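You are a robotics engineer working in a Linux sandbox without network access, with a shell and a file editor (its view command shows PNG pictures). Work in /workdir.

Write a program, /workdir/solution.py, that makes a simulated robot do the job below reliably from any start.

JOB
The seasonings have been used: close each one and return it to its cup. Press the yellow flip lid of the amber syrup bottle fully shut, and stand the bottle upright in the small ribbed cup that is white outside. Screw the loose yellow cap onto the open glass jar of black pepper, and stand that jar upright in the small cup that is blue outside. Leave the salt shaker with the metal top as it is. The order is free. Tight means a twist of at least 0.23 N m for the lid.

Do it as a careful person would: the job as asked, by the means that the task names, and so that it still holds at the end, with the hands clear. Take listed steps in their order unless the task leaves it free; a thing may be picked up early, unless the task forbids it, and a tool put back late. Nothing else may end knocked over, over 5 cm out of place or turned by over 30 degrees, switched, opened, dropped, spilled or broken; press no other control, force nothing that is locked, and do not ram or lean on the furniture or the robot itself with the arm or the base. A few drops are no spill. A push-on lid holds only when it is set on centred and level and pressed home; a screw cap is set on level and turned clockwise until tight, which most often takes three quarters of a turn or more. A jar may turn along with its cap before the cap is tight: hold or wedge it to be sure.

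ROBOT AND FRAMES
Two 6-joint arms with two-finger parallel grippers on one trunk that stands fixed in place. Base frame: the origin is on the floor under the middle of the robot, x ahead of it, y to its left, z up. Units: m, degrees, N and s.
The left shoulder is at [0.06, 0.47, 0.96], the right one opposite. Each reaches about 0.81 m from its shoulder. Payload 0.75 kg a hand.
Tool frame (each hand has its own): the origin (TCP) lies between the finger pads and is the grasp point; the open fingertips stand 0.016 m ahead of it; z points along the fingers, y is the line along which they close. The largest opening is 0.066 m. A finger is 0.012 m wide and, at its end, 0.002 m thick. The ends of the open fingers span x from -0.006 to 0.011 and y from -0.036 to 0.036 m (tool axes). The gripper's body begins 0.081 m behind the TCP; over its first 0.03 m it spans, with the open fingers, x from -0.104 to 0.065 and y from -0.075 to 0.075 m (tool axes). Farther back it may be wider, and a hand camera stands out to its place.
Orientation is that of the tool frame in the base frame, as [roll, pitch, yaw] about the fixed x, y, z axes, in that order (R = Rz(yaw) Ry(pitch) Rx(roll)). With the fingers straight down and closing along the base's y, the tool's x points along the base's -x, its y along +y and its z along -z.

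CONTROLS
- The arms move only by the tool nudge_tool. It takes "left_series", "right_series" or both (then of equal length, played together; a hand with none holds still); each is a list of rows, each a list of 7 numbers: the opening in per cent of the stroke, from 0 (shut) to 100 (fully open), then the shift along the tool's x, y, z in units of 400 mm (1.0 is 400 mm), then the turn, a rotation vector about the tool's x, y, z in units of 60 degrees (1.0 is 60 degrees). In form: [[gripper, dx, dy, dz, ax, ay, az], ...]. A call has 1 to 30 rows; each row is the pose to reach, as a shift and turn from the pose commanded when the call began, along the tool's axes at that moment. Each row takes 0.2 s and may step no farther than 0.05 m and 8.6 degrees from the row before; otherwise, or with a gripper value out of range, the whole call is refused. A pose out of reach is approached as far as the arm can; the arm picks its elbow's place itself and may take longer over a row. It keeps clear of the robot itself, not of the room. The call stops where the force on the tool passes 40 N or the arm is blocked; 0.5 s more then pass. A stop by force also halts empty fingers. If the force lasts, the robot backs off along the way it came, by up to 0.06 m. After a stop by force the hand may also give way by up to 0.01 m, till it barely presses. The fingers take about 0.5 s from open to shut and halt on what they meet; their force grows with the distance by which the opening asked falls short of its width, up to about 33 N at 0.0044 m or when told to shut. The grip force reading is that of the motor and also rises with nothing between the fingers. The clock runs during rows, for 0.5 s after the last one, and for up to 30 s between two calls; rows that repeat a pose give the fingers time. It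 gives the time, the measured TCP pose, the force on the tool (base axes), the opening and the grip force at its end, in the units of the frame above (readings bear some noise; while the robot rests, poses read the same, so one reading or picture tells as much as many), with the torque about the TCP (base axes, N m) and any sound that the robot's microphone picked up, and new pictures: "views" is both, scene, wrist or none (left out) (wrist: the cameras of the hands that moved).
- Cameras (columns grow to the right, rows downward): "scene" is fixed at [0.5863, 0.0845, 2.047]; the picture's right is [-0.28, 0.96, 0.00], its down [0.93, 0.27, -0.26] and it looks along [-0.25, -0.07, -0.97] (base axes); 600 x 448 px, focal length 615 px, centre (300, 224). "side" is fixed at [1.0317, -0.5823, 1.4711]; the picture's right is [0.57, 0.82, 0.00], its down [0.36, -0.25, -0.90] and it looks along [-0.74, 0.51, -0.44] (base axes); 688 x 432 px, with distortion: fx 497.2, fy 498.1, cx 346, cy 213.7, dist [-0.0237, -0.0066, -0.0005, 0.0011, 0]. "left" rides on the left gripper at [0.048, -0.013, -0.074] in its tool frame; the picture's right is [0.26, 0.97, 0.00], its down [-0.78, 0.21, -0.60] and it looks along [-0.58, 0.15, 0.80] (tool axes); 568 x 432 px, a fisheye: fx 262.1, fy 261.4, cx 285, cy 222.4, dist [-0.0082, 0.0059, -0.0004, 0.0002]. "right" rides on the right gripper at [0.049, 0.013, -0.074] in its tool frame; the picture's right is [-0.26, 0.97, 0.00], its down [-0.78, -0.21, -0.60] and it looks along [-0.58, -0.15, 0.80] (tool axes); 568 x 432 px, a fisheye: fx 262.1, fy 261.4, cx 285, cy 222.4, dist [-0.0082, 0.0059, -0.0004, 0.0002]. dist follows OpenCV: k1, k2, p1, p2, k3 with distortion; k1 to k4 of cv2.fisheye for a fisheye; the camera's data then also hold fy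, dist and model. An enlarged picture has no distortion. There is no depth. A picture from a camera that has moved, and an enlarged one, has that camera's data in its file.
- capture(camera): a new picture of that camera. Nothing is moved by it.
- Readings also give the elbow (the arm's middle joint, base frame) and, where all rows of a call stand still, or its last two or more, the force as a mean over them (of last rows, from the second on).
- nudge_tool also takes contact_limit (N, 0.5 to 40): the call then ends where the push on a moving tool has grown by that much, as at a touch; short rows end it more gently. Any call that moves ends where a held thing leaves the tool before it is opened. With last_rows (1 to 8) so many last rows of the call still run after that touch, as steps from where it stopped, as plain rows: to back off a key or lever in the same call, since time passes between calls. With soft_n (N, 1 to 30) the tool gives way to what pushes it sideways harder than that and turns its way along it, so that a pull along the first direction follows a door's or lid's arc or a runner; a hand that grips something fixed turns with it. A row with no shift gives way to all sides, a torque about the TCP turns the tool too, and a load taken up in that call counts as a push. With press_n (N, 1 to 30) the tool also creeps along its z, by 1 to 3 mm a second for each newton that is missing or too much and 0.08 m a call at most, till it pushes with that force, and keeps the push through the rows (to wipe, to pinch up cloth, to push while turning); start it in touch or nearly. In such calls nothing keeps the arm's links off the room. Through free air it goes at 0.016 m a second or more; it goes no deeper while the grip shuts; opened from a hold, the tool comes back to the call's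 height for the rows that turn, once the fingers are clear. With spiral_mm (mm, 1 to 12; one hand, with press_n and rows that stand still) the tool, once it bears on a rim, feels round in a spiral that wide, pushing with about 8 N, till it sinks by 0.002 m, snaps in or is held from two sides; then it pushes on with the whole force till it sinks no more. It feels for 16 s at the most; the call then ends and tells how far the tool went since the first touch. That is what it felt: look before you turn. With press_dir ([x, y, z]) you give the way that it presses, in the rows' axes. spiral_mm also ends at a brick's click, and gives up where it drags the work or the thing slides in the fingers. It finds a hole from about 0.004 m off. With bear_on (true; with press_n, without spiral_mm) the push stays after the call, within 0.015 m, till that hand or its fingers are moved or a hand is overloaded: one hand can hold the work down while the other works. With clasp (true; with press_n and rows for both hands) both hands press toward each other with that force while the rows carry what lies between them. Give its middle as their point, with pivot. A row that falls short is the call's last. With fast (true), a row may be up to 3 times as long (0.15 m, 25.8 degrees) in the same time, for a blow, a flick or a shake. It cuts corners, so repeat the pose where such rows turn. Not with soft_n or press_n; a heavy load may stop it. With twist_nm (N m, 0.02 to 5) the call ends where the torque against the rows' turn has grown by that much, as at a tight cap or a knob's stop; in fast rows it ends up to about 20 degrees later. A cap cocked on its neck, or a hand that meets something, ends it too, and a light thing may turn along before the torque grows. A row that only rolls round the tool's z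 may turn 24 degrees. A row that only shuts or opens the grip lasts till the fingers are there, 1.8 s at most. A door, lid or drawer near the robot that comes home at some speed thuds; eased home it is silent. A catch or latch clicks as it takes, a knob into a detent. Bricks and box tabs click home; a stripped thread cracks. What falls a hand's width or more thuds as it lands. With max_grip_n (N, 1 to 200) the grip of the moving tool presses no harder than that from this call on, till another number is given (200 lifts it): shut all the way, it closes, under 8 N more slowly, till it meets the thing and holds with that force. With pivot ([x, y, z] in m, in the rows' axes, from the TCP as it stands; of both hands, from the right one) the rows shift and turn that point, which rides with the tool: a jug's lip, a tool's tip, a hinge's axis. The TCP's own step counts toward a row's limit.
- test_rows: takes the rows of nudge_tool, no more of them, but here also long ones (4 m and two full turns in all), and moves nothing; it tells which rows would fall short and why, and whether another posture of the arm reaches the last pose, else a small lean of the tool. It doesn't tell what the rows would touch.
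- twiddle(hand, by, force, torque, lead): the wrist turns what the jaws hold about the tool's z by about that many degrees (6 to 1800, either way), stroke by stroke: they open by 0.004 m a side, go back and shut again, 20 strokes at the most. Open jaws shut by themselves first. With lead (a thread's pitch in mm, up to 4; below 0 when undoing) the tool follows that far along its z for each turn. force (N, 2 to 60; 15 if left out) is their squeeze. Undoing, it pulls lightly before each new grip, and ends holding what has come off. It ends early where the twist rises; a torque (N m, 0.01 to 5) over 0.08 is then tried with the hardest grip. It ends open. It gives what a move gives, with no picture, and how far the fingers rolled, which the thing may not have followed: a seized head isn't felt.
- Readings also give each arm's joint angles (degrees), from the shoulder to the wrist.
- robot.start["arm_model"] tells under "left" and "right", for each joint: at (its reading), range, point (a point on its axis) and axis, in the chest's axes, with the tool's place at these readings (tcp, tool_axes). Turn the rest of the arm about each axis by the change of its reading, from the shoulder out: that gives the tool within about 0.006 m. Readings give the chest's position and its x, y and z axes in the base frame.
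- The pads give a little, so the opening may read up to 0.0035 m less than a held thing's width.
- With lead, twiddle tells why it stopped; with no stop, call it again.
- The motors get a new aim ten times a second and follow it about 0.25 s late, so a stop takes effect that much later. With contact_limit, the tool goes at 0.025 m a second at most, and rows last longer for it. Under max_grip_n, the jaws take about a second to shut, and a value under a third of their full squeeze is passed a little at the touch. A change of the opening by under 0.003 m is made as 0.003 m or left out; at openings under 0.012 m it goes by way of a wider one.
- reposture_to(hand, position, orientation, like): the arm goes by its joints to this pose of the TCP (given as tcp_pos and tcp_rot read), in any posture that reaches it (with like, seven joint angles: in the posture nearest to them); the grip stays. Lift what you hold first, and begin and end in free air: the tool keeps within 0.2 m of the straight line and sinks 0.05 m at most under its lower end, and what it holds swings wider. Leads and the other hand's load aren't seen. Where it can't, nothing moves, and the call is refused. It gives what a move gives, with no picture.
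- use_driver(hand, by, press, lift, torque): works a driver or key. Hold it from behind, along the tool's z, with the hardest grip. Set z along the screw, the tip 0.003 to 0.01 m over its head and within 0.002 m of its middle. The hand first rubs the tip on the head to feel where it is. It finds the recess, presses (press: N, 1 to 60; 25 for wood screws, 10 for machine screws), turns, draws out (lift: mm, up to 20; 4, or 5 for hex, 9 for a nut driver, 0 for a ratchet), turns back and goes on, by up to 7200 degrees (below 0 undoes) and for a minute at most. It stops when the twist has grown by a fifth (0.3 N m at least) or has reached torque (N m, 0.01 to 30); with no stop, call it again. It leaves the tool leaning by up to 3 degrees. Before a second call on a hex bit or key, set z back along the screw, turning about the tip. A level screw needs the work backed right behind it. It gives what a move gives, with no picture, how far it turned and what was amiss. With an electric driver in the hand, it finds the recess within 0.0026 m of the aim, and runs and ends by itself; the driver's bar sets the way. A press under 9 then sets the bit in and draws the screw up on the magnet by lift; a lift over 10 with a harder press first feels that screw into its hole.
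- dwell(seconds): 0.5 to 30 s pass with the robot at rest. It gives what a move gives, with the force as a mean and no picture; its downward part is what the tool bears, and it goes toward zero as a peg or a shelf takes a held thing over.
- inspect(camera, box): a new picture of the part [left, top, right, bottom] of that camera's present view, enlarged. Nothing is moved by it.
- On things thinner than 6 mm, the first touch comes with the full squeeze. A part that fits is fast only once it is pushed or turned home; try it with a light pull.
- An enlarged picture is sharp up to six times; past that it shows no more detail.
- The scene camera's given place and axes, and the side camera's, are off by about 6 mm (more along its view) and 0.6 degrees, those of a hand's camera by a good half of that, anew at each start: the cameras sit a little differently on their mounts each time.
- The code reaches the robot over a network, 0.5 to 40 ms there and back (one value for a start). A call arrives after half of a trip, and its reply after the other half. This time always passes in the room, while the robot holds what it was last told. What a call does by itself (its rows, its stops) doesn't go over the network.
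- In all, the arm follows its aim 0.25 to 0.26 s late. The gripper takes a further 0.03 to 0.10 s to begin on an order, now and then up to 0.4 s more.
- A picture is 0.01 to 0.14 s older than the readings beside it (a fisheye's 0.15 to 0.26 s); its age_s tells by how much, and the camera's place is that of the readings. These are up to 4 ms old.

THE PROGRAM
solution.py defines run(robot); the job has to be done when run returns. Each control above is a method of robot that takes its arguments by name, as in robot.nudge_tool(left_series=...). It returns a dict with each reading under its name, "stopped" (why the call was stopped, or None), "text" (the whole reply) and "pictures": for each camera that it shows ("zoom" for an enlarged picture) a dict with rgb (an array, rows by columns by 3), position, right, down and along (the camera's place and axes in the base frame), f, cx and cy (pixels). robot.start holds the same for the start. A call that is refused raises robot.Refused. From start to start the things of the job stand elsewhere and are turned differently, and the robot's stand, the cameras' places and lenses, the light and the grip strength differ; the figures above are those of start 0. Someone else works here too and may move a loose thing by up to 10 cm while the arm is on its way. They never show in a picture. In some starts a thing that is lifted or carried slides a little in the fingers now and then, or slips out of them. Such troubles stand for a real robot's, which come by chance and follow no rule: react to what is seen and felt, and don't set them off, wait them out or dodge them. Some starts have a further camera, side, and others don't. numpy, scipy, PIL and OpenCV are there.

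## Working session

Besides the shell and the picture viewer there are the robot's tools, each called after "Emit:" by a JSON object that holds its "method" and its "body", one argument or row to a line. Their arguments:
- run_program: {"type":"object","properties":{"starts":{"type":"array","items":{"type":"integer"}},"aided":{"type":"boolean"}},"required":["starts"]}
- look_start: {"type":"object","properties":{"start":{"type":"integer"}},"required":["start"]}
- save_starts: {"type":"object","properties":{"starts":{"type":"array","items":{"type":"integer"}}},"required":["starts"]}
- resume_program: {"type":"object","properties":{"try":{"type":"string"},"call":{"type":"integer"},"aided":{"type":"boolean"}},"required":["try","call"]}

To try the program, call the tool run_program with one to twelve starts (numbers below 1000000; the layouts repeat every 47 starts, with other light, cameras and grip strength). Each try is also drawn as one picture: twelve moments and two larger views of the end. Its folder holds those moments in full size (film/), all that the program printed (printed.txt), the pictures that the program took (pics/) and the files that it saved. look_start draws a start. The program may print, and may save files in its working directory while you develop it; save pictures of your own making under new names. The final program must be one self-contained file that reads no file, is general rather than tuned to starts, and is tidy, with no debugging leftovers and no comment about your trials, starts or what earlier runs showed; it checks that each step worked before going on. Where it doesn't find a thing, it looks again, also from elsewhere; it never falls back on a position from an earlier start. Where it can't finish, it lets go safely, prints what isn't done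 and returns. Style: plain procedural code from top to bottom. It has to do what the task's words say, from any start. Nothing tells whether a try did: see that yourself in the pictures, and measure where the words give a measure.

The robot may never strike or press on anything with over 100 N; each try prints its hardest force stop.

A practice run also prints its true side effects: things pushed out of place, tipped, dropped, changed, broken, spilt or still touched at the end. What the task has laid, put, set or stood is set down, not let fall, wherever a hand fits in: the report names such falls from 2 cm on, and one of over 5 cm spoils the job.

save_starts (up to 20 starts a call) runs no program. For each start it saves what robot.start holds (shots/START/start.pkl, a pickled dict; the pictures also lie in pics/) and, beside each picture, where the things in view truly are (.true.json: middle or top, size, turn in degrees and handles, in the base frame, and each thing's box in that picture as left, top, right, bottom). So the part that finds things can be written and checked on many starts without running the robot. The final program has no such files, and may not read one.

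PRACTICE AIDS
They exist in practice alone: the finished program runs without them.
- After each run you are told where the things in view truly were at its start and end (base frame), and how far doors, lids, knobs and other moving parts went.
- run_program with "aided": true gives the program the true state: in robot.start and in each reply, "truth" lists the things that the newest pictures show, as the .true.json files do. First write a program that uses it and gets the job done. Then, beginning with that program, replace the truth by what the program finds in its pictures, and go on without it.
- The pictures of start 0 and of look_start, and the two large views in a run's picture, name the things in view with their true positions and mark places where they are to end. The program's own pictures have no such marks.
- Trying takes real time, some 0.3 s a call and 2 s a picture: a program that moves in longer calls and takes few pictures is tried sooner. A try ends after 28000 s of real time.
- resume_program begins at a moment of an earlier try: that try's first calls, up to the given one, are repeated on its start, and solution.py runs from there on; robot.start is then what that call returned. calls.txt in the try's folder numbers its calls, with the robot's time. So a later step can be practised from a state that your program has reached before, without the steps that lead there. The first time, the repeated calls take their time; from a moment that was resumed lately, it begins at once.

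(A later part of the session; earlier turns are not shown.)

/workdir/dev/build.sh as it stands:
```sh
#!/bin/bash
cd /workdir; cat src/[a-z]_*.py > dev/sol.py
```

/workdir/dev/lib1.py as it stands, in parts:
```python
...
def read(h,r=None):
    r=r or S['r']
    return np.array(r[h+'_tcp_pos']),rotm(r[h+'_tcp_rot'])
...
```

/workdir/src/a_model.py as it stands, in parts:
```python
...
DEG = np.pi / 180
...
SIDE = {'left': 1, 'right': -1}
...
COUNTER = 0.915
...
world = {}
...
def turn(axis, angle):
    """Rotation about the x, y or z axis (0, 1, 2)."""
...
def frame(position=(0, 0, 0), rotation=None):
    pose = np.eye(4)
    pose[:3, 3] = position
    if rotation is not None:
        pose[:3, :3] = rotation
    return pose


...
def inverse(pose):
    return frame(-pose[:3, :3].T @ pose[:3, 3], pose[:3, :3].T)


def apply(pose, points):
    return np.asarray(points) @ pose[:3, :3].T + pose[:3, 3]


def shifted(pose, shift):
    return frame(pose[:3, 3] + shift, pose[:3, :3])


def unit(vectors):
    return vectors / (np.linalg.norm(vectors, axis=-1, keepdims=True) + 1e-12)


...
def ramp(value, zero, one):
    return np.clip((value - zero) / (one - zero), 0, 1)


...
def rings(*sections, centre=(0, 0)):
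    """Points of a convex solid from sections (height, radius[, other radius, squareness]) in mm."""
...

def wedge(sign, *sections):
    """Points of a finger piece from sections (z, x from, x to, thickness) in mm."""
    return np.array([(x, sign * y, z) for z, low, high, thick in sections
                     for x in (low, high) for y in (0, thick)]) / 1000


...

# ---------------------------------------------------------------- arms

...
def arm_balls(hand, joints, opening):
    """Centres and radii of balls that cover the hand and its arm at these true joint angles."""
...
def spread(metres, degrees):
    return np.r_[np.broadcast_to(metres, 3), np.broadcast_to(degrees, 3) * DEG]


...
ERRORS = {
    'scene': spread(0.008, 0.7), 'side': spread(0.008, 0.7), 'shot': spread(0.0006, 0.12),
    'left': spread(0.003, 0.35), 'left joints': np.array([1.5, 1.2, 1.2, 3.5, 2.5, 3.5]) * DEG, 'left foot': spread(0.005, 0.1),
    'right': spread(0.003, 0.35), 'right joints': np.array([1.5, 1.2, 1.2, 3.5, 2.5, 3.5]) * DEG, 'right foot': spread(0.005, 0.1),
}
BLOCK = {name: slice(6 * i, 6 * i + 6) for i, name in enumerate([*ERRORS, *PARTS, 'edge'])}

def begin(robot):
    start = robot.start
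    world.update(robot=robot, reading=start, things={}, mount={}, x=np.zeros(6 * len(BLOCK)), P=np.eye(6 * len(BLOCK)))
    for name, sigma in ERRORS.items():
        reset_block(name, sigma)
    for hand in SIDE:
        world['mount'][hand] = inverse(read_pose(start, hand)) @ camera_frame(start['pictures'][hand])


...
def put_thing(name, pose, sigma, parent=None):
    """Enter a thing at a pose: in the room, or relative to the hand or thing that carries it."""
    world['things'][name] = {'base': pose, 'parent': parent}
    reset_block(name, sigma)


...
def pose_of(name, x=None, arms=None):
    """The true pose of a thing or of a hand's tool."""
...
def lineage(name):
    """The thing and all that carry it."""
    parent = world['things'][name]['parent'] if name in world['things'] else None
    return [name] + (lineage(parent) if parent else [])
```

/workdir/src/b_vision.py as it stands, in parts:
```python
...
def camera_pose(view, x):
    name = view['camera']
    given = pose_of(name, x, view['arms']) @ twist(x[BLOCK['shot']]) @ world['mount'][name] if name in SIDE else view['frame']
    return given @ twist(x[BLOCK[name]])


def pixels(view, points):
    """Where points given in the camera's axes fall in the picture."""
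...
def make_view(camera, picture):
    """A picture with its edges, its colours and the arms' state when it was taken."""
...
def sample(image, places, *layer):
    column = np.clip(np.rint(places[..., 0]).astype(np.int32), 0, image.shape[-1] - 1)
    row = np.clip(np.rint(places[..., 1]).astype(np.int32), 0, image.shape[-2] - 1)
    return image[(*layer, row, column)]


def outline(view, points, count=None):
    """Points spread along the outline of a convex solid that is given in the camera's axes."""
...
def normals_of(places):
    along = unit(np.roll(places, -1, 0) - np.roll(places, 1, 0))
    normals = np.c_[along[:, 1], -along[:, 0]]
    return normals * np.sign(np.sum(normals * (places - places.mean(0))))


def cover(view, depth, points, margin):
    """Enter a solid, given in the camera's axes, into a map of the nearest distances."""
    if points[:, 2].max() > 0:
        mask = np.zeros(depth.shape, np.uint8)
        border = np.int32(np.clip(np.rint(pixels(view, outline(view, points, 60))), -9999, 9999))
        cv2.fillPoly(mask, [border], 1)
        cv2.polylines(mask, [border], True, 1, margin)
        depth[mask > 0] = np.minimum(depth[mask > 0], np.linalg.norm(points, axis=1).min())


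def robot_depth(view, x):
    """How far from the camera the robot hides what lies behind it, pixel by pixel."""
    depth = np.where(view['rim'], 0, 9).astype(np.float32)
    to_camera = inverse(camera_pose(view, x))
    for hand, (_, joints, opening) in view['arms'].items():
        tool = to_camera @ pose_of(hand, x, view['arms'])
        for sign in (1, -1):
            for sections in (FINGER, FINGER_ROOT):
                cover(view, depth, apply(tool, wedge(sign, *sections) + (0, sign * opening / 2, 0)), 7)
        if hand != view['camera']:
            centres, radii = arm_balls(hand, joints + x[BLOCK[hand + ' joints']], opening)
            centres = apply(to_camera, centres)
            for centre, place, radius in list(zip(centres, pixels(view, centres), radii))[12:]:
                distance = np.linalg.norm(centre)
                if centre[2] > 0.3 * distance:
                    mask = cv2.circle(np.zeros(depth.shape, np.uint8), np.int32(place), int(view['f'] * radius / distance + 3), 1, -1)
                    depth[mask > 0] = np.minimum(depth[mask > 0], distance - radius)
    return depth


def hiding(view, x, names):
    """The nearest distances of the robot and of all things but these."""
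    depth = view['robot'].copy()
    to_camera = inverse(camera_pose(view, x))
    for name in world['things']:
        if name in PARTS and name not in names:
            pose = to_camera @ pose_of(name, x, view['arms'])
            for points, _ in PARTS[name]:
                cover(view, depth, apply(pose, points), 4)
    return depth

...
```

View /workdir/dev/a.png

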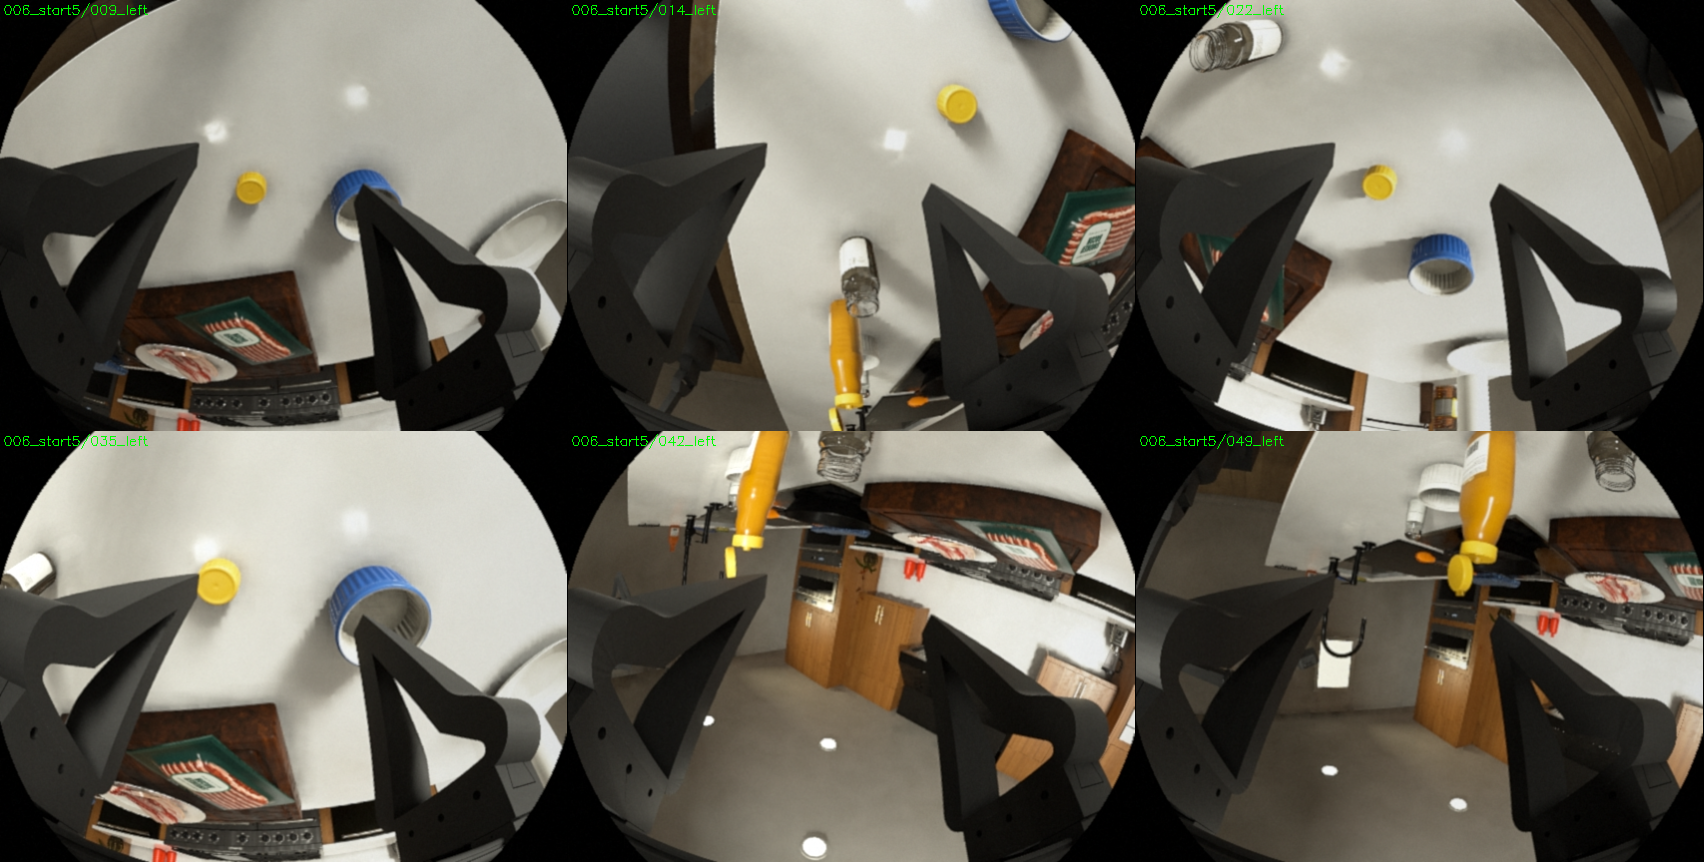

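```bash
cd /workdir; python - <<'EOF'
import re
s=open('src/a_model.py').read()
a=s.index('def wedge'); b=s.index('# ---------------------------------------------------------------- arms')
s=s[:a]+'''def finger(sign, opening, sections):
    """Points of a finger piece in the tool's frame from sections (z, x from, x to, y from, y to) in mm."""
    corners = np.array([(x, sign * y, z) for z, *span in sections for x in span[:2] for y in span[2:]]) / 1000
    return corners + (0, sign * opening / 2, 0)


FINGER = ((16.8, -1.7, 8.2, 0.1, 1.6), (-30, -17.1, 18.5, 3.9, 3.9), (-30, -14, 17.5, 22.4, 22.4))
FINGER_ROOT = ((-22, -17, 22, 2, 22), (-36, -25, 32, 0, 32), (-62, -27, 28, 0, 42))
CUP = [rings((0, 41.5), (3, 43), (38, 44.3), (43, 45), (45, 44.5), (46, 43)), rings((44.5, 40.5))]
HINGE = np.array([0, 0.019, 0.167])

# The convex parts of each thing; a single ring is the inner edge of a mouth.
PARTS = {
    'bottle': [rings((0, 32, 19, 2.6), (5, 36, 23, 2.6), (100, 36, 23, 2.6), (110, 34.5, 22.5, 2.6), (152, 16)),
               rings((153, 19), (165, 19))],
    'lid': [rings((0, 19), (8, 19), (9.5, 17.5), centre=(0, -19.5))],
    'blue cup': CUP,
    'cap': [rings((0, 19.3), (16, 19.2), (18, 17.8))],
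    'jar': [rings((0, 19.5), (3, 21.5), (71, 21.5), (78, 18)), rings((80, 17), (99, 17))],
    'white cup': CUP,
    'shaker': [rings((0, 19), (4, 21), (62, 17.5), (76, 16.3), (84, 11), (88, 3))],
}

# The colour of each thing's first part: its name, how far out from the middle it shows, and the
# shares of it that count for nothing and in full.
LOOKS = {'bottle': ('gold', 0.8, 0.2, 0.6), 'lid': ('gold', 0.6, 0.3, 0.8), 'cap': ('gold', 0.7, 0.4, 0.85),
         'blue cup': ('blue', 0.95, 0.02, 0.15), 'white cup': ('pale', 0.92, 0.5, 0.9),
         'jar': ('dark', 0.55, 0.05, 0.4), 'shaker': ('pale', 0.6, 0.3, 0.7)}


'''+s[b:]
s=s.replace("    'scene': spread(0.008, 0.7), 'side': spread(0.008, 0.7), 'shot'","    'scene': spread(0.008, 0.7), 'shot'")
s=s.replace("[*ERRORS, *PARTS, 'edge']","[*ERRORS, *PARTS]")
open('src/a_model.py','w').write(s)

s=open('src/b_vision.py').read()
a=s.index('def cover(')
s=s[:a]+'''def cover(view, depth, points, margin):
    """Enter a solid, given in the camera's axes, into a map of the nearest distances."""
    if unit(points)[:, 2].max() > 0.3 and unit(points.mean(0))[2] > 0:
        mask = np.zeros(depth.shape, np.uint8)
        border = np.int32(np.clip(np.rint(pixels(view, outline(view, points, 60))), -9999, 9999))
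        cv2.fillPoly(mask, [border], 1)
        cv2.polylines(mask, [border], True, 1, margin)
        np.minimum(depth, np.linalg.norm(points.mean(0)) - 0.01, out=depth, where=mask > 0)


def robot_depth(view, x):
    """How far from the camera the robot hides what lies behind it, pixel by pixel."""
    depth = np.where(view['rim'], 0, 9).astype(np.float32)
    to_camera = inverse(camera_pose(view, x))
    for hand, (_, joints, opening) in view['arms'].items():
        tool = to_camera @ pose_of(hand, x, view['arms'])
        for sign in (1, -1):
            for sections in (FINGER, FINGER_ROOT):
                cover(view, depth, apply(tool, finger(sign, opening, sections)), 7)
        if hand != view['camera']:
            centres, radii = arm_balls(hand, joints + x[BLOCK[hand + ' joints']], opening)
            centres = apply(to_camera, centres)
            for centre, place, radius in list(zip(centres, pixels(view, centres), radii))[10:]:
                distance = np.linalg.norm(centre)
                if centre[2] > 0.3 * distance:
                    mask = cv2.circle(np.zeros(depth.shape, np.uint8), np.int32(place), int(view['f'] * radius / distance + 3), 1, -1)
                    np.minimum(depth, distance - radius, out=depth, where=mask > 0)
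    return depth


def hiding(view, x, name):
    """The nearest distances of all that may hide this thing, or this hand's fingers."""
    depth = np.where(view['rim'], 0, 9).astype(np.float32) if name in SIDE else view['robot'].copy()
    for other in world['things']:
        if other != name and (name, other) != ('bottle', 'lid') or other == 'lid' != name:
            for points in solids_of(view, x, other):
                cover(view, depth, points, 3)
    return depth


# ---------------------------------------------------------------- matching outlines

def relative(view, x, name):
    return inverse(camera_pose(view, x)) @ pose_of(name, x, view['arms'])


def solids_of(view, x, name):
    pose = relative(view, x, name)
    return [apply(pose, points) for points in PARTS[name]]


def sensitivity(view, x, name):
    """How a thing shifts and turns in the camera's axes with each number of the state."""
    blocks = {view['camera'], 'shot'}
    for link in lineage(name) + [view['camera']] * (view['camera'] in SIDE):
        blocks |= {link + ' joints', link + ' foot'} if link in SIDE else {link}
    undo = inverse(relative(view, x, name))
    change = np.zeros((6, len(x)))
    for block in blocks:
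        for i in range(BLOCK[block].start, BLOCK[block].stop):
            moved = x.copy()
            moved[i] += 1e-6
            step = relative(view, moved, name) @ undo
            change[:, i] = np.r_[step[:3, 3], step[2, 1], step[0, 2], step[1, 0]] / 1e-6
    return change


def solid_marks(view, solids, count=None):
    """The outline points of solids that the others leave free, their normals in the picture, and their solids."""
    borders = [outline(view, points, count) for points in solids]
    places = [pixels(view, border) for border in borders]
    whole = [i for i, points in enumerate(solids) if len(points) != 40]
    marks = []
    for i, (border, place) in enumerate(zip(borders, places)):
        keep = np.ones(len(border), bool)
        for j in whole:
            if j != i and i in whole and np.linalg.norm(solids[j].mean(0)) < np.linalg.norm(solids[i].mean(0)) + 0.01:
                polygon = np.float32(places[j])
                keep &= np.array([cv2.pointPolygonTest(polygon, point, True) < -1.5 for point in place.tolist()])
        marks.append((border[keep], normals_of(place)[keep], np.full(keep.sum(), i)))
    return [np.concatenate(column) for column in zip(*marks)]


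def marks_of(view, x, name):
    """The marks of a thing, or of the tips of a hand's fingers."""
    if name in PARTS:
        return solid_marks(view, solids_of(view, x, name))
    pose = relative(view, x, name)
    marks = solid_marks(view, [apply(pose, finger(sign, view['arms'][name][2], FINGER)) for sign in (1, -1)], 160)
    keep = apply(inverse(pose), marks[0])[:, 2] > -0.008
    return [column[keep] for column in marks]


def pixel_slopes(view, points):
    """How points move in the picture as they shift and turn in the camera's axes: N x 2 x 6."""
    here = pixels(view, points)
    steps = [points + 1e-6 * axis for axis in np.eye(3)] + [points + 1e-6 * np.cross(axis, points) for axis in np.eye(3)]
    return np.stack([(pixels(view, step) - here) / 1e-6 for step in steps], 2)


def match(view, name, marks, depth, slopes, steps):
    """For each step along the slopes: how well the picture shows the marks there, and the share that is in sight."""
    points, normals, parts = marks
    places, distances = pixels(view, points), np.linalg.norm(points, axis=1)
    moved = np.float32(places) + (np.float32(steps) @ np.float32(slopes.reshape(-1, steps.shape[1]).T)).reshape(len(steps), -1, 2)
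    seen = (sample(depth, moved) > distances) & (points[:, 2] > 0.1 * distances)
    layer = np.rint(np.arctan2(normals[:, 1], normals[:, 0]) * 16 / np.pi).astype(int) % 16
    score = (sample(view['edges'], moved, layer) * seen).sum(1) / np.maximum(seen.sum(1), 0.4 * len(points))
    if name in SIDE:
        return score * (sample(view['dark'], moved - 2 * normals).mean(1)), seen.mean(1)
    colour, out, low, high = LOOKS[name]
    first = parts == 0
    inner = moved[:, first] + np.float32((out - 1) * (places[first] - places[first].sum(0) / max(first.sum(), 1)))
    free = sample(depth, inner) > distances[first]
    tint = (sample(view[colour], inner) * free).sum(1) / np.maximum(free.sum(1), 3)
    view['tint'] = tint
    return score * ramp(tint, low, high), seen.mean(1)


def search(view, name, x, covariance):
    """Seek a thing as far off as the filter allows: its score, its share in sight, and the filter with it found."""
    marks = marks_of(view, x, name)
    depth = hiding(view, x, name)
    if len(marks[0]) < 12 or unit(marks[0])[:, 2].mean() < 0.35:
        return 0, 0, x, covariance
    change = sensitivity(view, x, name)
    values, vectors = np.linalg.eigh(covariance)
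    root = vectors * np.sqrt(np.maximum(values, 0))
    slopes = pixel_slopes(view, marks[0])
    across = np.einsum('na,nak->nk', marks[1], slopes) @ change @ root / np.sqrt(len(slopes))
    sizes, modes = np.linalg.svd(across, full_matrices=False)[1:]
    modes = root @ modes[:4].T
    slopes = slopes @ change @ modes
    in_sight = match(view, name, marks, depth, slopes, np.zeros((1, 4)))[1][0]
    if in_sight < 0.25:
        return 0, in_sight, x, covariance
    centre, spans = np.zeros(4), np.minimum(3.5 * sizes[:4], 80)
    for limits in ((40, 40, 1, 0), (5, 5, 5, 2), (2, 2, 2, 2)):
        counts = np.minimum(np.ceil(spans / 1.0 - 0.3), limits).astype(int)
        pitch = spans / np.maximum(counts, 1) * (counts > 0)
        steps = centre + np.stack(np.meshgrid(*[np.arange(-n, n + 1) for n in counts]), -1).reshape(-1, 4) * pitch / sizes[:4]
        scores, shares = match(view, name, marks, depth, slopes, steps)
        best = np.argmax(scores * np.exp(-0.012 * np.sum(steps ** 2, 1)))
        centre = steps[best]
        spans = np.where(counts > 0, pitch * np.where(counts > 2, 2.0, 1.0), spans)
    known = sizes[:4] ** 2 / (sizes[:4] ** 2 + 0.7 ** 2)
    return scores[best], min(in_sight, shares[best]), x + modes @ centre, covariance - modes * known @ modes.T


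def edge_offsets(view, places, normals):
    """The strength of edges across the outline at small offsets from it, peaks only."""
    offsets = np.arange(-4, 4.01, 0.25)
    probe = np.float32(places[:, None] + offsets[:, None] * normals[:, None])
    u, v = (cv2.remap(slope, probe[..., 0], probe[..., 1], cv2.INTER_CUBIC) for slope in view['slopes'])
    nu, nv = normals[:, 0, None, None], normals[:, 1, None, None]
    strength = np.maximum(np.linalg.norm(u * nu + v * nv, axis=2) - np.linalg.norm(u * nv - v * nu, axis=2), 0)
    strength[:, 1:-1] *= (strength[:, 1:-1] >= strength[:, :-2]) & (strength[:, 1:-1] > strength[:, 2:])
    strength[:, [0, -1]] = 0
    return offsets, strength ** 2 / (strength ** 2 + 1.5 ** 2) * strength ** 0.3


def refine(view, names, x):
    """Update the filter with the outlines of these things, beginning at the state x."""
    changes = {name: sensitivity(view, x, name) for name in names}
    depths = {name: hiding(view, x, name) for name in names}
    for width in (1.8, 1.3, 1.0, 0.8, 0.8):
        information, pull = np.zeros_like(world['P']), np.zeros_like(x)
        for name in names:
            points, normals, _ = marks_of(view, x, name)
            places, distances = pixels(view, points), np.linalg.norm(points, axis=1)
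            scale = view['f'] / distances.mean() / 1000
            offsets, strength = edge_offsets(view, places, normals)
            strength *= np.exp(-0.5 * (offsets / (width * max(1, 0.5 * scale))) ** 2) * (sample(depths[name], places) > distances)[:, None]
            total = strength.sum(1)
            weights = total / (total + 0.3) * 16 / len(points) / (0.4 ** 2 + (BLUR[name] * scale) ** 2)
            rows = np.einsum('na,nak->nk', normals, pixel_slopes(view, points)) @ changes[name]
            information += rows.T * weights @ rows
            pull += rows.T @ (weights * (strength @ offsets) / (total + 1e-9))
            view.setdefault('marks', {})[name] = (places, normals, points, (strength @ offsets) / (total + 1e-9), total / (total + 0.3))
        covariance = np.linalg.solve(np.eye(len(x)) + world['P'] @ information, world['P'])
        x = world['x'] + covariance @ (pull + information @ (x - world['x']))
    world['x'], world['P'] = x, (covariance + covariance.T) / 2


BLUR = {'bottle': 0.8, 'lid': 0.5, 'cap': 0.25, 'jar': 0.5, 'blue cup': 0.4, 'white cup': 0.4, 'shaker': 1.0, 'left': 0.1, 'right': 0.1}
'''
open('src/b_vision.py','w').write(s)
EOF
bash dev/build.sh
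cat > dev/off.py <<'EOF'
import sys,pickle,json,glob,time,types
sys.path.insert(0,'/workdir/dev')
import numpy as np,cv2
import sol
from sol import *
np.set_printoptions(precision=2,suppress=True,linewidth=200)
NAMES={'cane syrup bottle':'bottle','spice jar':'jar','lid':'cap','drippings dish':'white cup','ramekin':'blue cup','salt shaker':'shaker'}
def true_poses(lst,T=None):
    T={} if T is None else T
    lst=lst['things'] if isinstance(lst,dict) else lst
    for t in lst:
        if t['name'] in NAMES and 'top' not in t and 'centre' in t:
            T[NAMES[t['name']]]=frame((*t['centre'][:2],COUNTER),turn(2,t.get('yaw',0)*DEG))
    return T
def shot_truth(s):
    T={}
    for k in (s,s+47,s-47):
        for f in glob.glob(f'/workdir/shots/{k}/pics/*.true.json'): true_poses(json.load(open(f)),T)
    if 'cap' not in T and 'shaker' in T: T['cap']=shifted(T['shaker'],(0,0.59,0))
    return T
def start(r):
    begin(types.SimpleNamespace(start=r))
def draw(view,names=None,x=None):
    x=world['x'] if x is None else x
    im=cv2.resize(view['rgb'][:,:,::-1],None,fx=2,fy=2,interpolation=cv2.INTER_CUBIC)
    for n in list(world['things'])+[view['camera']]*(view['camera'] in SIDE):
        pts=marks_of(view,x,n)[0]; d=hiding(view,x,n); uv=pixels(view,pts); ok=(sample(d,uv)>np.linalg.norm(pts,axis=1))&(pts[:,2]>0)
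        for a in uv[ok]: cv2.circle(im,tuple(np.int32((a*2+0.5)*16)),18,(0,200,0) if names is None or n in names else (0,0,255),-1,cv2.LINE_AA,4)
    return im
EOF
cat > dev/t1.py <<'EOF'
from off import *
# scores and tints at the true places in the scene pictures
R={}
for s in range(60):
    r=pickle.load(open(f'/workdir/shots/{s}/start.pkl','rb')); start(r); T=shot_truth(s)
    for n in PARTS:
        if n in T: put_thing(n,T[n],spread(0.0005,0.1))
    put_thing('lid',frame(HINGE,turn(0,-80*DEG)),spread(0.0003,(3,0.1,0.1)),'bottle')
    t0=time.time()
    v=make_view('scene',r['pictures']['scene']); v['robot']=robot_depth(v,world['x'])
    x,P=world['x'],world['P']; out=''; good=[]
    for n in PARTS:
        if n not in world['things']: out+=' | %-14s'%''; continue
        v['tint']=np.zeros(1)
        sc,sh,x2,P2=search(v,n,x,P); out+=' | %.2f %.2f %.2f'%(sc,sh,np.median(v['tint']))
        if sc>0.3: x,P=x2,P2; good.append(n)
    if good: refine(v,good,x)
    print('%2d'%s,out,'%.1f'%(time.time()-t0))
    if s<12: cv2.imwrite(f'/tmp/s{s}.png',draw(v,good))
print(list(PARTS))
EOF
cd dev; python t1.py
```

```text
 0  | 0.79 0.84 0.67 | 0.73 0.96 0.96 | 0.92 1.00 0.14 | 0.97 1.00 1.00 | 0.66 1.00 0.83 | 0.76 1.00 0.99 | 0.51 1.00 0.79 0.3
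 1  | 0.55 0.84 0.39 | 0.60 1.00 0.88 | 0.00 1.00 0.00 | 0.97 1.00 0.99 | 0.45 1.00 0.58 | 0.71 1.00 0.95 | 0.52 1.00 0.78 0.2
 2  | 0.82 0.82 0.69 | 0.71 1.00 0.95 | 0.84 1.00 0.10 | 0.95 1.00 1.00 | 0.46 1.00 0.54 | 0.79 1.00 0.94 | 0.38 0.81 0.72 0.2
 3  | 0.74 0.86 0.83 | 0.79 0.75 0.99 | 0.72 1.00 0.33 | 0.79 1.00 0.76 | 0.53 1.00 0.47 | 0.68 1.00 0.95 | 0.38 1.00 0.87 0.2
 4  | 0.80 0.79 0.86 | 0.71 1.00 0.98 | 0.89 1.00 0.27 | 0.96 1.00 1.00 | 0.48 1.00 0.84 | 0.68 1.00 0.91 | 0.54 0.41 0.88 0.2
 5  | 0.67 0.76 0.70 | 0.64 1.00 1.00 | 0.81 1.00 0.27 | 0.91 1.00 0.88 | 0.48 1.00 0.44 | 0.77 1.00 0.94 | 0.46 1.00 0.74 0.2
 6  | 0.16 0.69 0.29 | 0.50 1.00 0.86 | 0.00 0.75 0.00 | 0.13 1.00 0.68 | 0.27 1.00 0.47 | 0.11 1.00 0.99 | 0.19 1.00 1.00 0.2
 7  | 0.35 0.78 0.35 | 0.56 1.00 0.96 | 0.87 1.00 0.30 | 0.96 1.00 0.98 | 0.53 1.00 0.73 | 0.81 1.00 0.96 | 0.00 0.00 0.00 0.2
 8  | 0.61 0.88 0.49 | 0.63 1.00 0.85 | 0.86 1.00 0.26 | 0.96 1.00 1.00 | 0.57 1.00 0.73 | 0.82 1.00 0.79 | 0.53 1.00 0.65 0.2
 9  | 0.65 0.66 0.60 | 0.74 1.00 1.00 | 0.81 1.00 0.26 | 0.95 1.00 1.00 | 0.48 1.00 0.59 | 0.82 1.00 0.83 | 0.30 1.00 0.68 0.2
10  | 0.80 0.68 0.83 | 0.66 1.00 1.00 | 0.86 0.77 0.11 | 0.94 1.00 1.00 | 0.49 1.00 0.56 | 0.79 1.00 0.98 | 0.43 1.00 0.77 0.2
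11  | 0.84 0.76 0.77 | 0.63 1.00 0.99 |                | 0.96 1.00 0.98 | 0.50 1.00 0.63 | 0.76 1.00 0.96 | 0.41 0.71 0.75 0.2
12  | 0.59 0.69 0.50 | 0.52 1.00 1.00 | 0.47 0.95 0.04 | 0.92 1.00 1.00 | 0.46 1.00 0.71 | 0.68 1.00 0.84 | 0.25 1.00 0.54 0.2
13  | 0.83 0.67 0.68 | 0.60 1.00 0.94 | 0.90 1.00 0.14 | 0.96 1.00 1.00 | 0.50 1.00 0.58 | 0.76 1.00 0.85 | 0.49 1.00 0.68 0.2
14  | 0.78 0.91 0.80 | 0.68 0.79 0.63 | 0.77 1.00 0.34 | 0.92 1.00 0.97 | 0.30 1.00 0.34 | 0.69 1.00 0.99 | 0.42 1.00 0.80 0.2
15  | 0.85 0.95 0.84 | 0.87 0.79 0.98 | 0.85 1.00 0.21 | 0.97 1.00 1.00 | 0.53 1.00 0.63 | 0.68 1.00 0.98 | 0.53 0.44 0.97 0.2
16  | 0.62 0.86 0.51 | 0.70 0.83 0.94 | 0.91 1.00 0.20 | 0.94 1.00 0.96 | 0.45 1.00 0.47 | 0.65 1.00 0.90 | 0.41 1.00 0.66 0.2
17  | 0.78 0.73 0.54 | 0.61 1.00 1.00 | 0.89 1.00 0.09 | 0.93 1.00 0.94 | 0.42 1.00 0.42 | 0.70 1.00 0.93 | 0.48 1.00 0.80 0.2
18  | 0.73 0.80 0.69 | 0.65 1.00 0.97 | 0.88 1.00 0.20 | 0.94 1.00 1.00 | 0.40 1.00 0.70 | 0.75 1.00 0.92 | 0.29 0.88 0.62 0.2
19  | 0.60 0.86 0.45 | 0.74 1.00 0.91 | 0.90 1.00 0.19 | 0.95 1.00 1.00 | 0.54 1.00 0.76 | 0.70 1.00 0.90 | 0.38 1.00 0.59 0.2
20  | 0.77 0.72 0.53 | 0.72 1.00 1.00 | 0.87 1.00 0.19 | 0.95 1.00 0.99 | 0.56 1.00 0.77 | 0.72 1.00 0.97 | 0.44 1.00 0.85 0.2
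21  | 0.43 0.78 0.55 | 0.58 1.00 0.98 | 0.90 1.00 0.24 | 0.93 1.00 0.97 | 0.60 0.98 0.55 | 0.78 1.00 0.97 | 0.47 1.00 0.74 0.2
22  | 0.46 0.71 0.39 | 0.73 1.00 1.00 | 0.74 1.00 0.06 | 0.95 1.00 0.95 | 0.44 1.00 0.50 | 0.63 1.00 0.93 | 0.50 1.00 0.73 0.2
23  | 0.55 0.75 0.63 | 0.75 1.00 1.00 | 0.87 1.00 0.20 | 0.96 1.00 0.99 | 0.46 1.00 0.39 | 0.77 1.00 0.93 | 0.50 1.00 0.72 0.2
24  | 0.72 0.76 0.58 | 0.75 1.00 1.00 | 0.85 1.00 0.26 | 0.96 1.00 1.00 | 0.51 1.00 0.72 |                | 0.58 1.00 0.71 0.2
25  | 0.86 0.91 0.93 | 0.86 0.79 0.98 | 0.87 1.00 0.18 |                | 0.50 1.00 0.77 | 0.70 0.85 0.98 |                0.2
26  | 0.85 0.95 0.92 | 0.83 0.83 1.00 | 0.87 1.00 0.08 | 0.97 1.00 1.00 | 0.51 1.00 0.53 | 0.72 1.00 0.99 | 0.47 1.00 0.88 0.2
27  | 0.81 0.93 0.75 | 0.75 0.83 0.98 | 0.84 1.00 0.27 | 0.97 1.00 0.99 | 0.44 1.00 0.38 | 0.72 1.00 0.93 | 0.34 1.00 0.74 0.2
28  | 0.87 0.86 0.62 | 0.74 1.00 0.92 | 0.83 1.00 0.13 | 0.94 1.00 1.00 | 0.47 1.00 0.51 | 0.78 1.00 0.95 | 0.35 1.00 0.77 0.2
29  | 0.64 0.65 0.51 | 0.60 1.00 0.99 | 0.88 1.00 0.06 | 0.94 1.00 0.96 | 0.48 1.00 0.77 | 0.71 1.00 0.90 | 0.44 1.00 0.67 0.2
30  | 0.83 0.80 0.57 | 0.62 1.00 0.87 | 0.69 1.00 0.08 | 0.93 1.00 1.00 | 0.61 1.00 0.65 | 0.79 1.00 0.87 | 0.51 1.00 0.74 0.2
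31  | 0.88 0.76 0.65 | 0.74 1.00 1.00 | 0.55 1.00 0.06 | 0.96 1.00 0.99 | 0.52 0.56 0.55 | 0.73 1.00 0.97 | 0.40 1.00 0.72 0.2
32  | 0.84 0.91 0.78 | 0.72 0.79 0.86 | 0.29 1.00 0.01 | 0.96 1.00 0.98 | 0.50 1.00 0.43 | 0.67 1.00 0.97 | 0.48 1.00 0.90 0.2
33  | 0.91 0.73 0.60 | 0.59 1.00 1.00 | 0.85 1.00 0.09 | 0.97 1.00 1.00 | 0.48 1.00 0.84 | 0.79 1.00 0.92 | 0.00 0.14 0.00 0.2
34  | 0.65 0.80 0.47 | 0.81 1.00 1.00 | 0.90 1.00 0.18 | 0.96 1.00 0.99 | 0.53 1.00 0.88 | 0.78 1.00 0.82 | 0.45 1.00 0.72 0.2
35  | 0.66 0.80 0.49 | 0.62 1.00 0.98 | 0.79 1.00 0.22 | 0.90 1.00 0.98 | 0.45 1.00 0.59 | 0.77 1.00 0.97 | 0.48 1.00 0.75 0.2
36  | 0.52 0.75 0.65 | 0.55 1.00 0.97 | 0.78 1.00 0.29 | 0.92 1.00 0.91 | 0.49 1.00 0.47 | 0.75 1.00 0.78 | 0.57 1.00 0.71 0.2
37  | 0.70 0.72 0.50 | 0.72 1.00 1.00 | 0.23 1.00 0.01 | 0.95 1.00 0.97 | 0.51 1.00 0.45 | 0.60 0.93 0.99 | 0.52 1.00 0.85 0.2
38  | 0.69 0.89 0.50 | 0.85 0.71 0.86 | 0.89 1.00 0.11 | 0.95 1.00 0.94 | 0.53 1.00 0.58 | 0.68 1.00 0.98 | 0.50 1.00 0.73 0.2
39  | 0.82 0.69 0.54 | 0.62 1.00 0.99 | 0.87 1.00 0.21 | 0.94 1.00 1.00 | 0.47 1.00 0.64 | 0.68 1.00 0.91 | 0.45 1.00 0.73 0.2
40  | 0.92 0.75 0.76 | 0.75 1.00 0.98 | 0.91 1.00 0.17 | 0.97 1.00 1.00 | 0.63 1.00 0.85 | 0.79 1.00 0.97 | 0.48 1.00 0.72 0.2
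41  | 0.81 0.91 0.87 | 0.78 0.79 0.92 | 0.45 1.00 0.02 | 0.94 1.00 1.00 | 0.51 1.00 0.44 | 0.70 1.00 0.99 | 0.44 1.00 0.80 0.2
42  | 0.89 0.72 0.77 | 0.68 1.00 0.96 | 0.93 1.00 0.05 | 0.96 1.00 1.00 | 0.56 1.00 0.48 | 0.78 1.00 0.97 | 0.47 1.00 0.75 0.2
43  | 0.58 0.77 0.49 | 0.70 1.00 0.92 | 0.81 1.00 0.18 | 0.96 1.00 0.98 | 0.45 1.00 0.51 | 0.79 1.00 0.89 | 0.41 1.00 0.77 0.2
44  | 0.72 0.79 0.52 | 0.70 1.00 1.00 | 0.84 1.00 0.22 | 0.96 1.00 1.00 | 0.46 1.00 0.34 | 0.75 1.00 0.96 | 0.48 1.00 0.75 0.2
45  | 0.52 0.61 1.00 | 0.57 1.00 0.59 | 0.70 1.00 0.12 | 0.91 1.00 0.99 | 0.42 1.00 0.72 | 0.62 1.00 0.91 | 0.47 1.00 0.71 0.2
46  | 0.87 0.90 0.85 | 0.86 0.79 1.00 | 0.91 1.00 0.06 | 0.95 1.00 1.00 | 0.46 1.00 0.81 | 0.68 1.00 0.99 | 0.50 1.00 0.86 0.2
47  | 0.90 0.70 0.60 | 0.66 1.00 1.00 | 0.90 1.00 0.14 | 0.96 1.00 0.98 | 0.55 1.00 0.79 | 0.80 1.00 0.99 | 0.42 1.00 0.76 0.2
48  | 0.67 0.90 0.49 | 0.75 0.71 0.90 | 0.87 1.00 0.08 | 0.95 1.00 0.98 | 0.49 1.00 0.72 | 0.75 1.00 0.88 | 0.41 1.00 0.67 0.2
49  | 0.85 0.75 0.58 | 0.66 1.00 1.00 | 0.90 1.00 0.06 | 0.96 1.00 1.00 | 0.53 1.00 0.85 | 0.71 1.00 0.98 | 0.49 1.00 0.73 0.2
50  | 0.72 0.85 0.80 | 0.73 0.71 0.97 | 0.71 1.00 0.41 | 0.82 1.00 0.84 | 0.33 0.98 0.77 | 0.66 1.00 0.96 | 0.43 1.00 0.86 0.2
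51  | 0.89 0.94 0.75 | 0.77 0.79 1.00 | 0.92 1.00 0.07 | 0.97 1.00 1.00 | 0.58 1.00 0.39 | 0.67 1.00 1.00 | 0.56 1.00 0.94 0.2
52  | 0.55 0.76 0.59 | 0.60 1.00 1.00 | 0.83 1.00 0.33 | 0.94 1.00 0.90 | 0.47 1.00 0.41 | 0.75 1.00 0.86 | 0.38 1.00 0.71 0.2
53  | 0.72 0.78 0.53 | 0.72 1.00 1.00 | 0.90 1.00 0.17 | 0.96 1.00 1.00 | 0.49 1.00 0.42 | 0.69 1.00 1.00 | 0.55 1.00 0.87 0.2
54  | 0.89 0.89 0.68 | 0.88 0.79 0.99 | 0.47 1.00 0.04 | 0.97 1.00 1.00 | 0.49 1.00 0.36 | 0.69 1.00 1.00 | 0.54 1.00 0.80 0.2
55  | 0.86 0.74 0.54 | 0.66 1.00 0.88 | 0.92 1.00 0.11 | 0.96 1.00 1.00 | 0.53 1.00 0.65 | 0.68 1.00 0.98 | 0.53 1.00 0.77 0.2
56  | 0.75 0.73 0.57 | 0.66 1.00 1.00 | 0.85 1.00 0.29 | 0.93 1.00 1.00 | 0.49 1.00 0.71 | 0.81 1.00 0.77 | 0.00 0.00 0.00 0.2
57  | 0.51 0.65 0.44 | 0.46 1.00 1.00 | 0.89 1.00 0.19 | 0.92 1.00 0.92 | 0.48 1.00 0.71 | 0.69 1.00 0.82 | 0.41 1.00 0.72 0.2
58  | 0.88 0.81 0.70 | 0.77 1.00 0.98 |                | 0.93 1.00 1.00 | 0.59 1.00 0.93 | 0.69 1.00 1.00 | 0.49 1.00 0.76 0.2
59  | 0.72 0.77 0.76 | 0.71 1.00 0.98 | 0.00 1.00 0.00 | 0.96 1.00 1.00 | 0.51 1.00 0.88 | 0.75 1.00 0.94 | 0.35 1.00 0.66 0.2
['bottle', 'lid', 'blue cup', 'cap', 'jar', 'white cup', 'shaker']
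```

```bash
cd /workdir/dev; cat > t2.py <<'EOF'
from off import *
rows=[]
for s in (1,7,32,59,57,21):
    r=pickle.load(open(f'/workdir/shots/{s}/start.pkl','rb')); start(r); T=shot_truth(s)
    v=make_view('scene',r['pictures']['scene']); row=[]
    for n in ('bottle','blue cup','jar','white cup','shaker'):
        c=pixels(v,apply(inverse(v['frame']),T[n][:3,3]+(0,0,0.08 if n=='bottle' else 0.03)))
        row.append(cv2.resize(cv2.getRectSubPix(np.ascontiguousarray(v['rgb'][:,:,::-1]),(72,72),tuple(map(float,c))),(216,216),interpolation=cv2.INTER_CUBIC))
    rows.append(np.hstack(row))
cv2.imwrite('a.png',np.vstack([np.hstack(rows[i:i+1]) for i in range(0,6)]))
EOF
python t2.py
```

```text
(no output)
```

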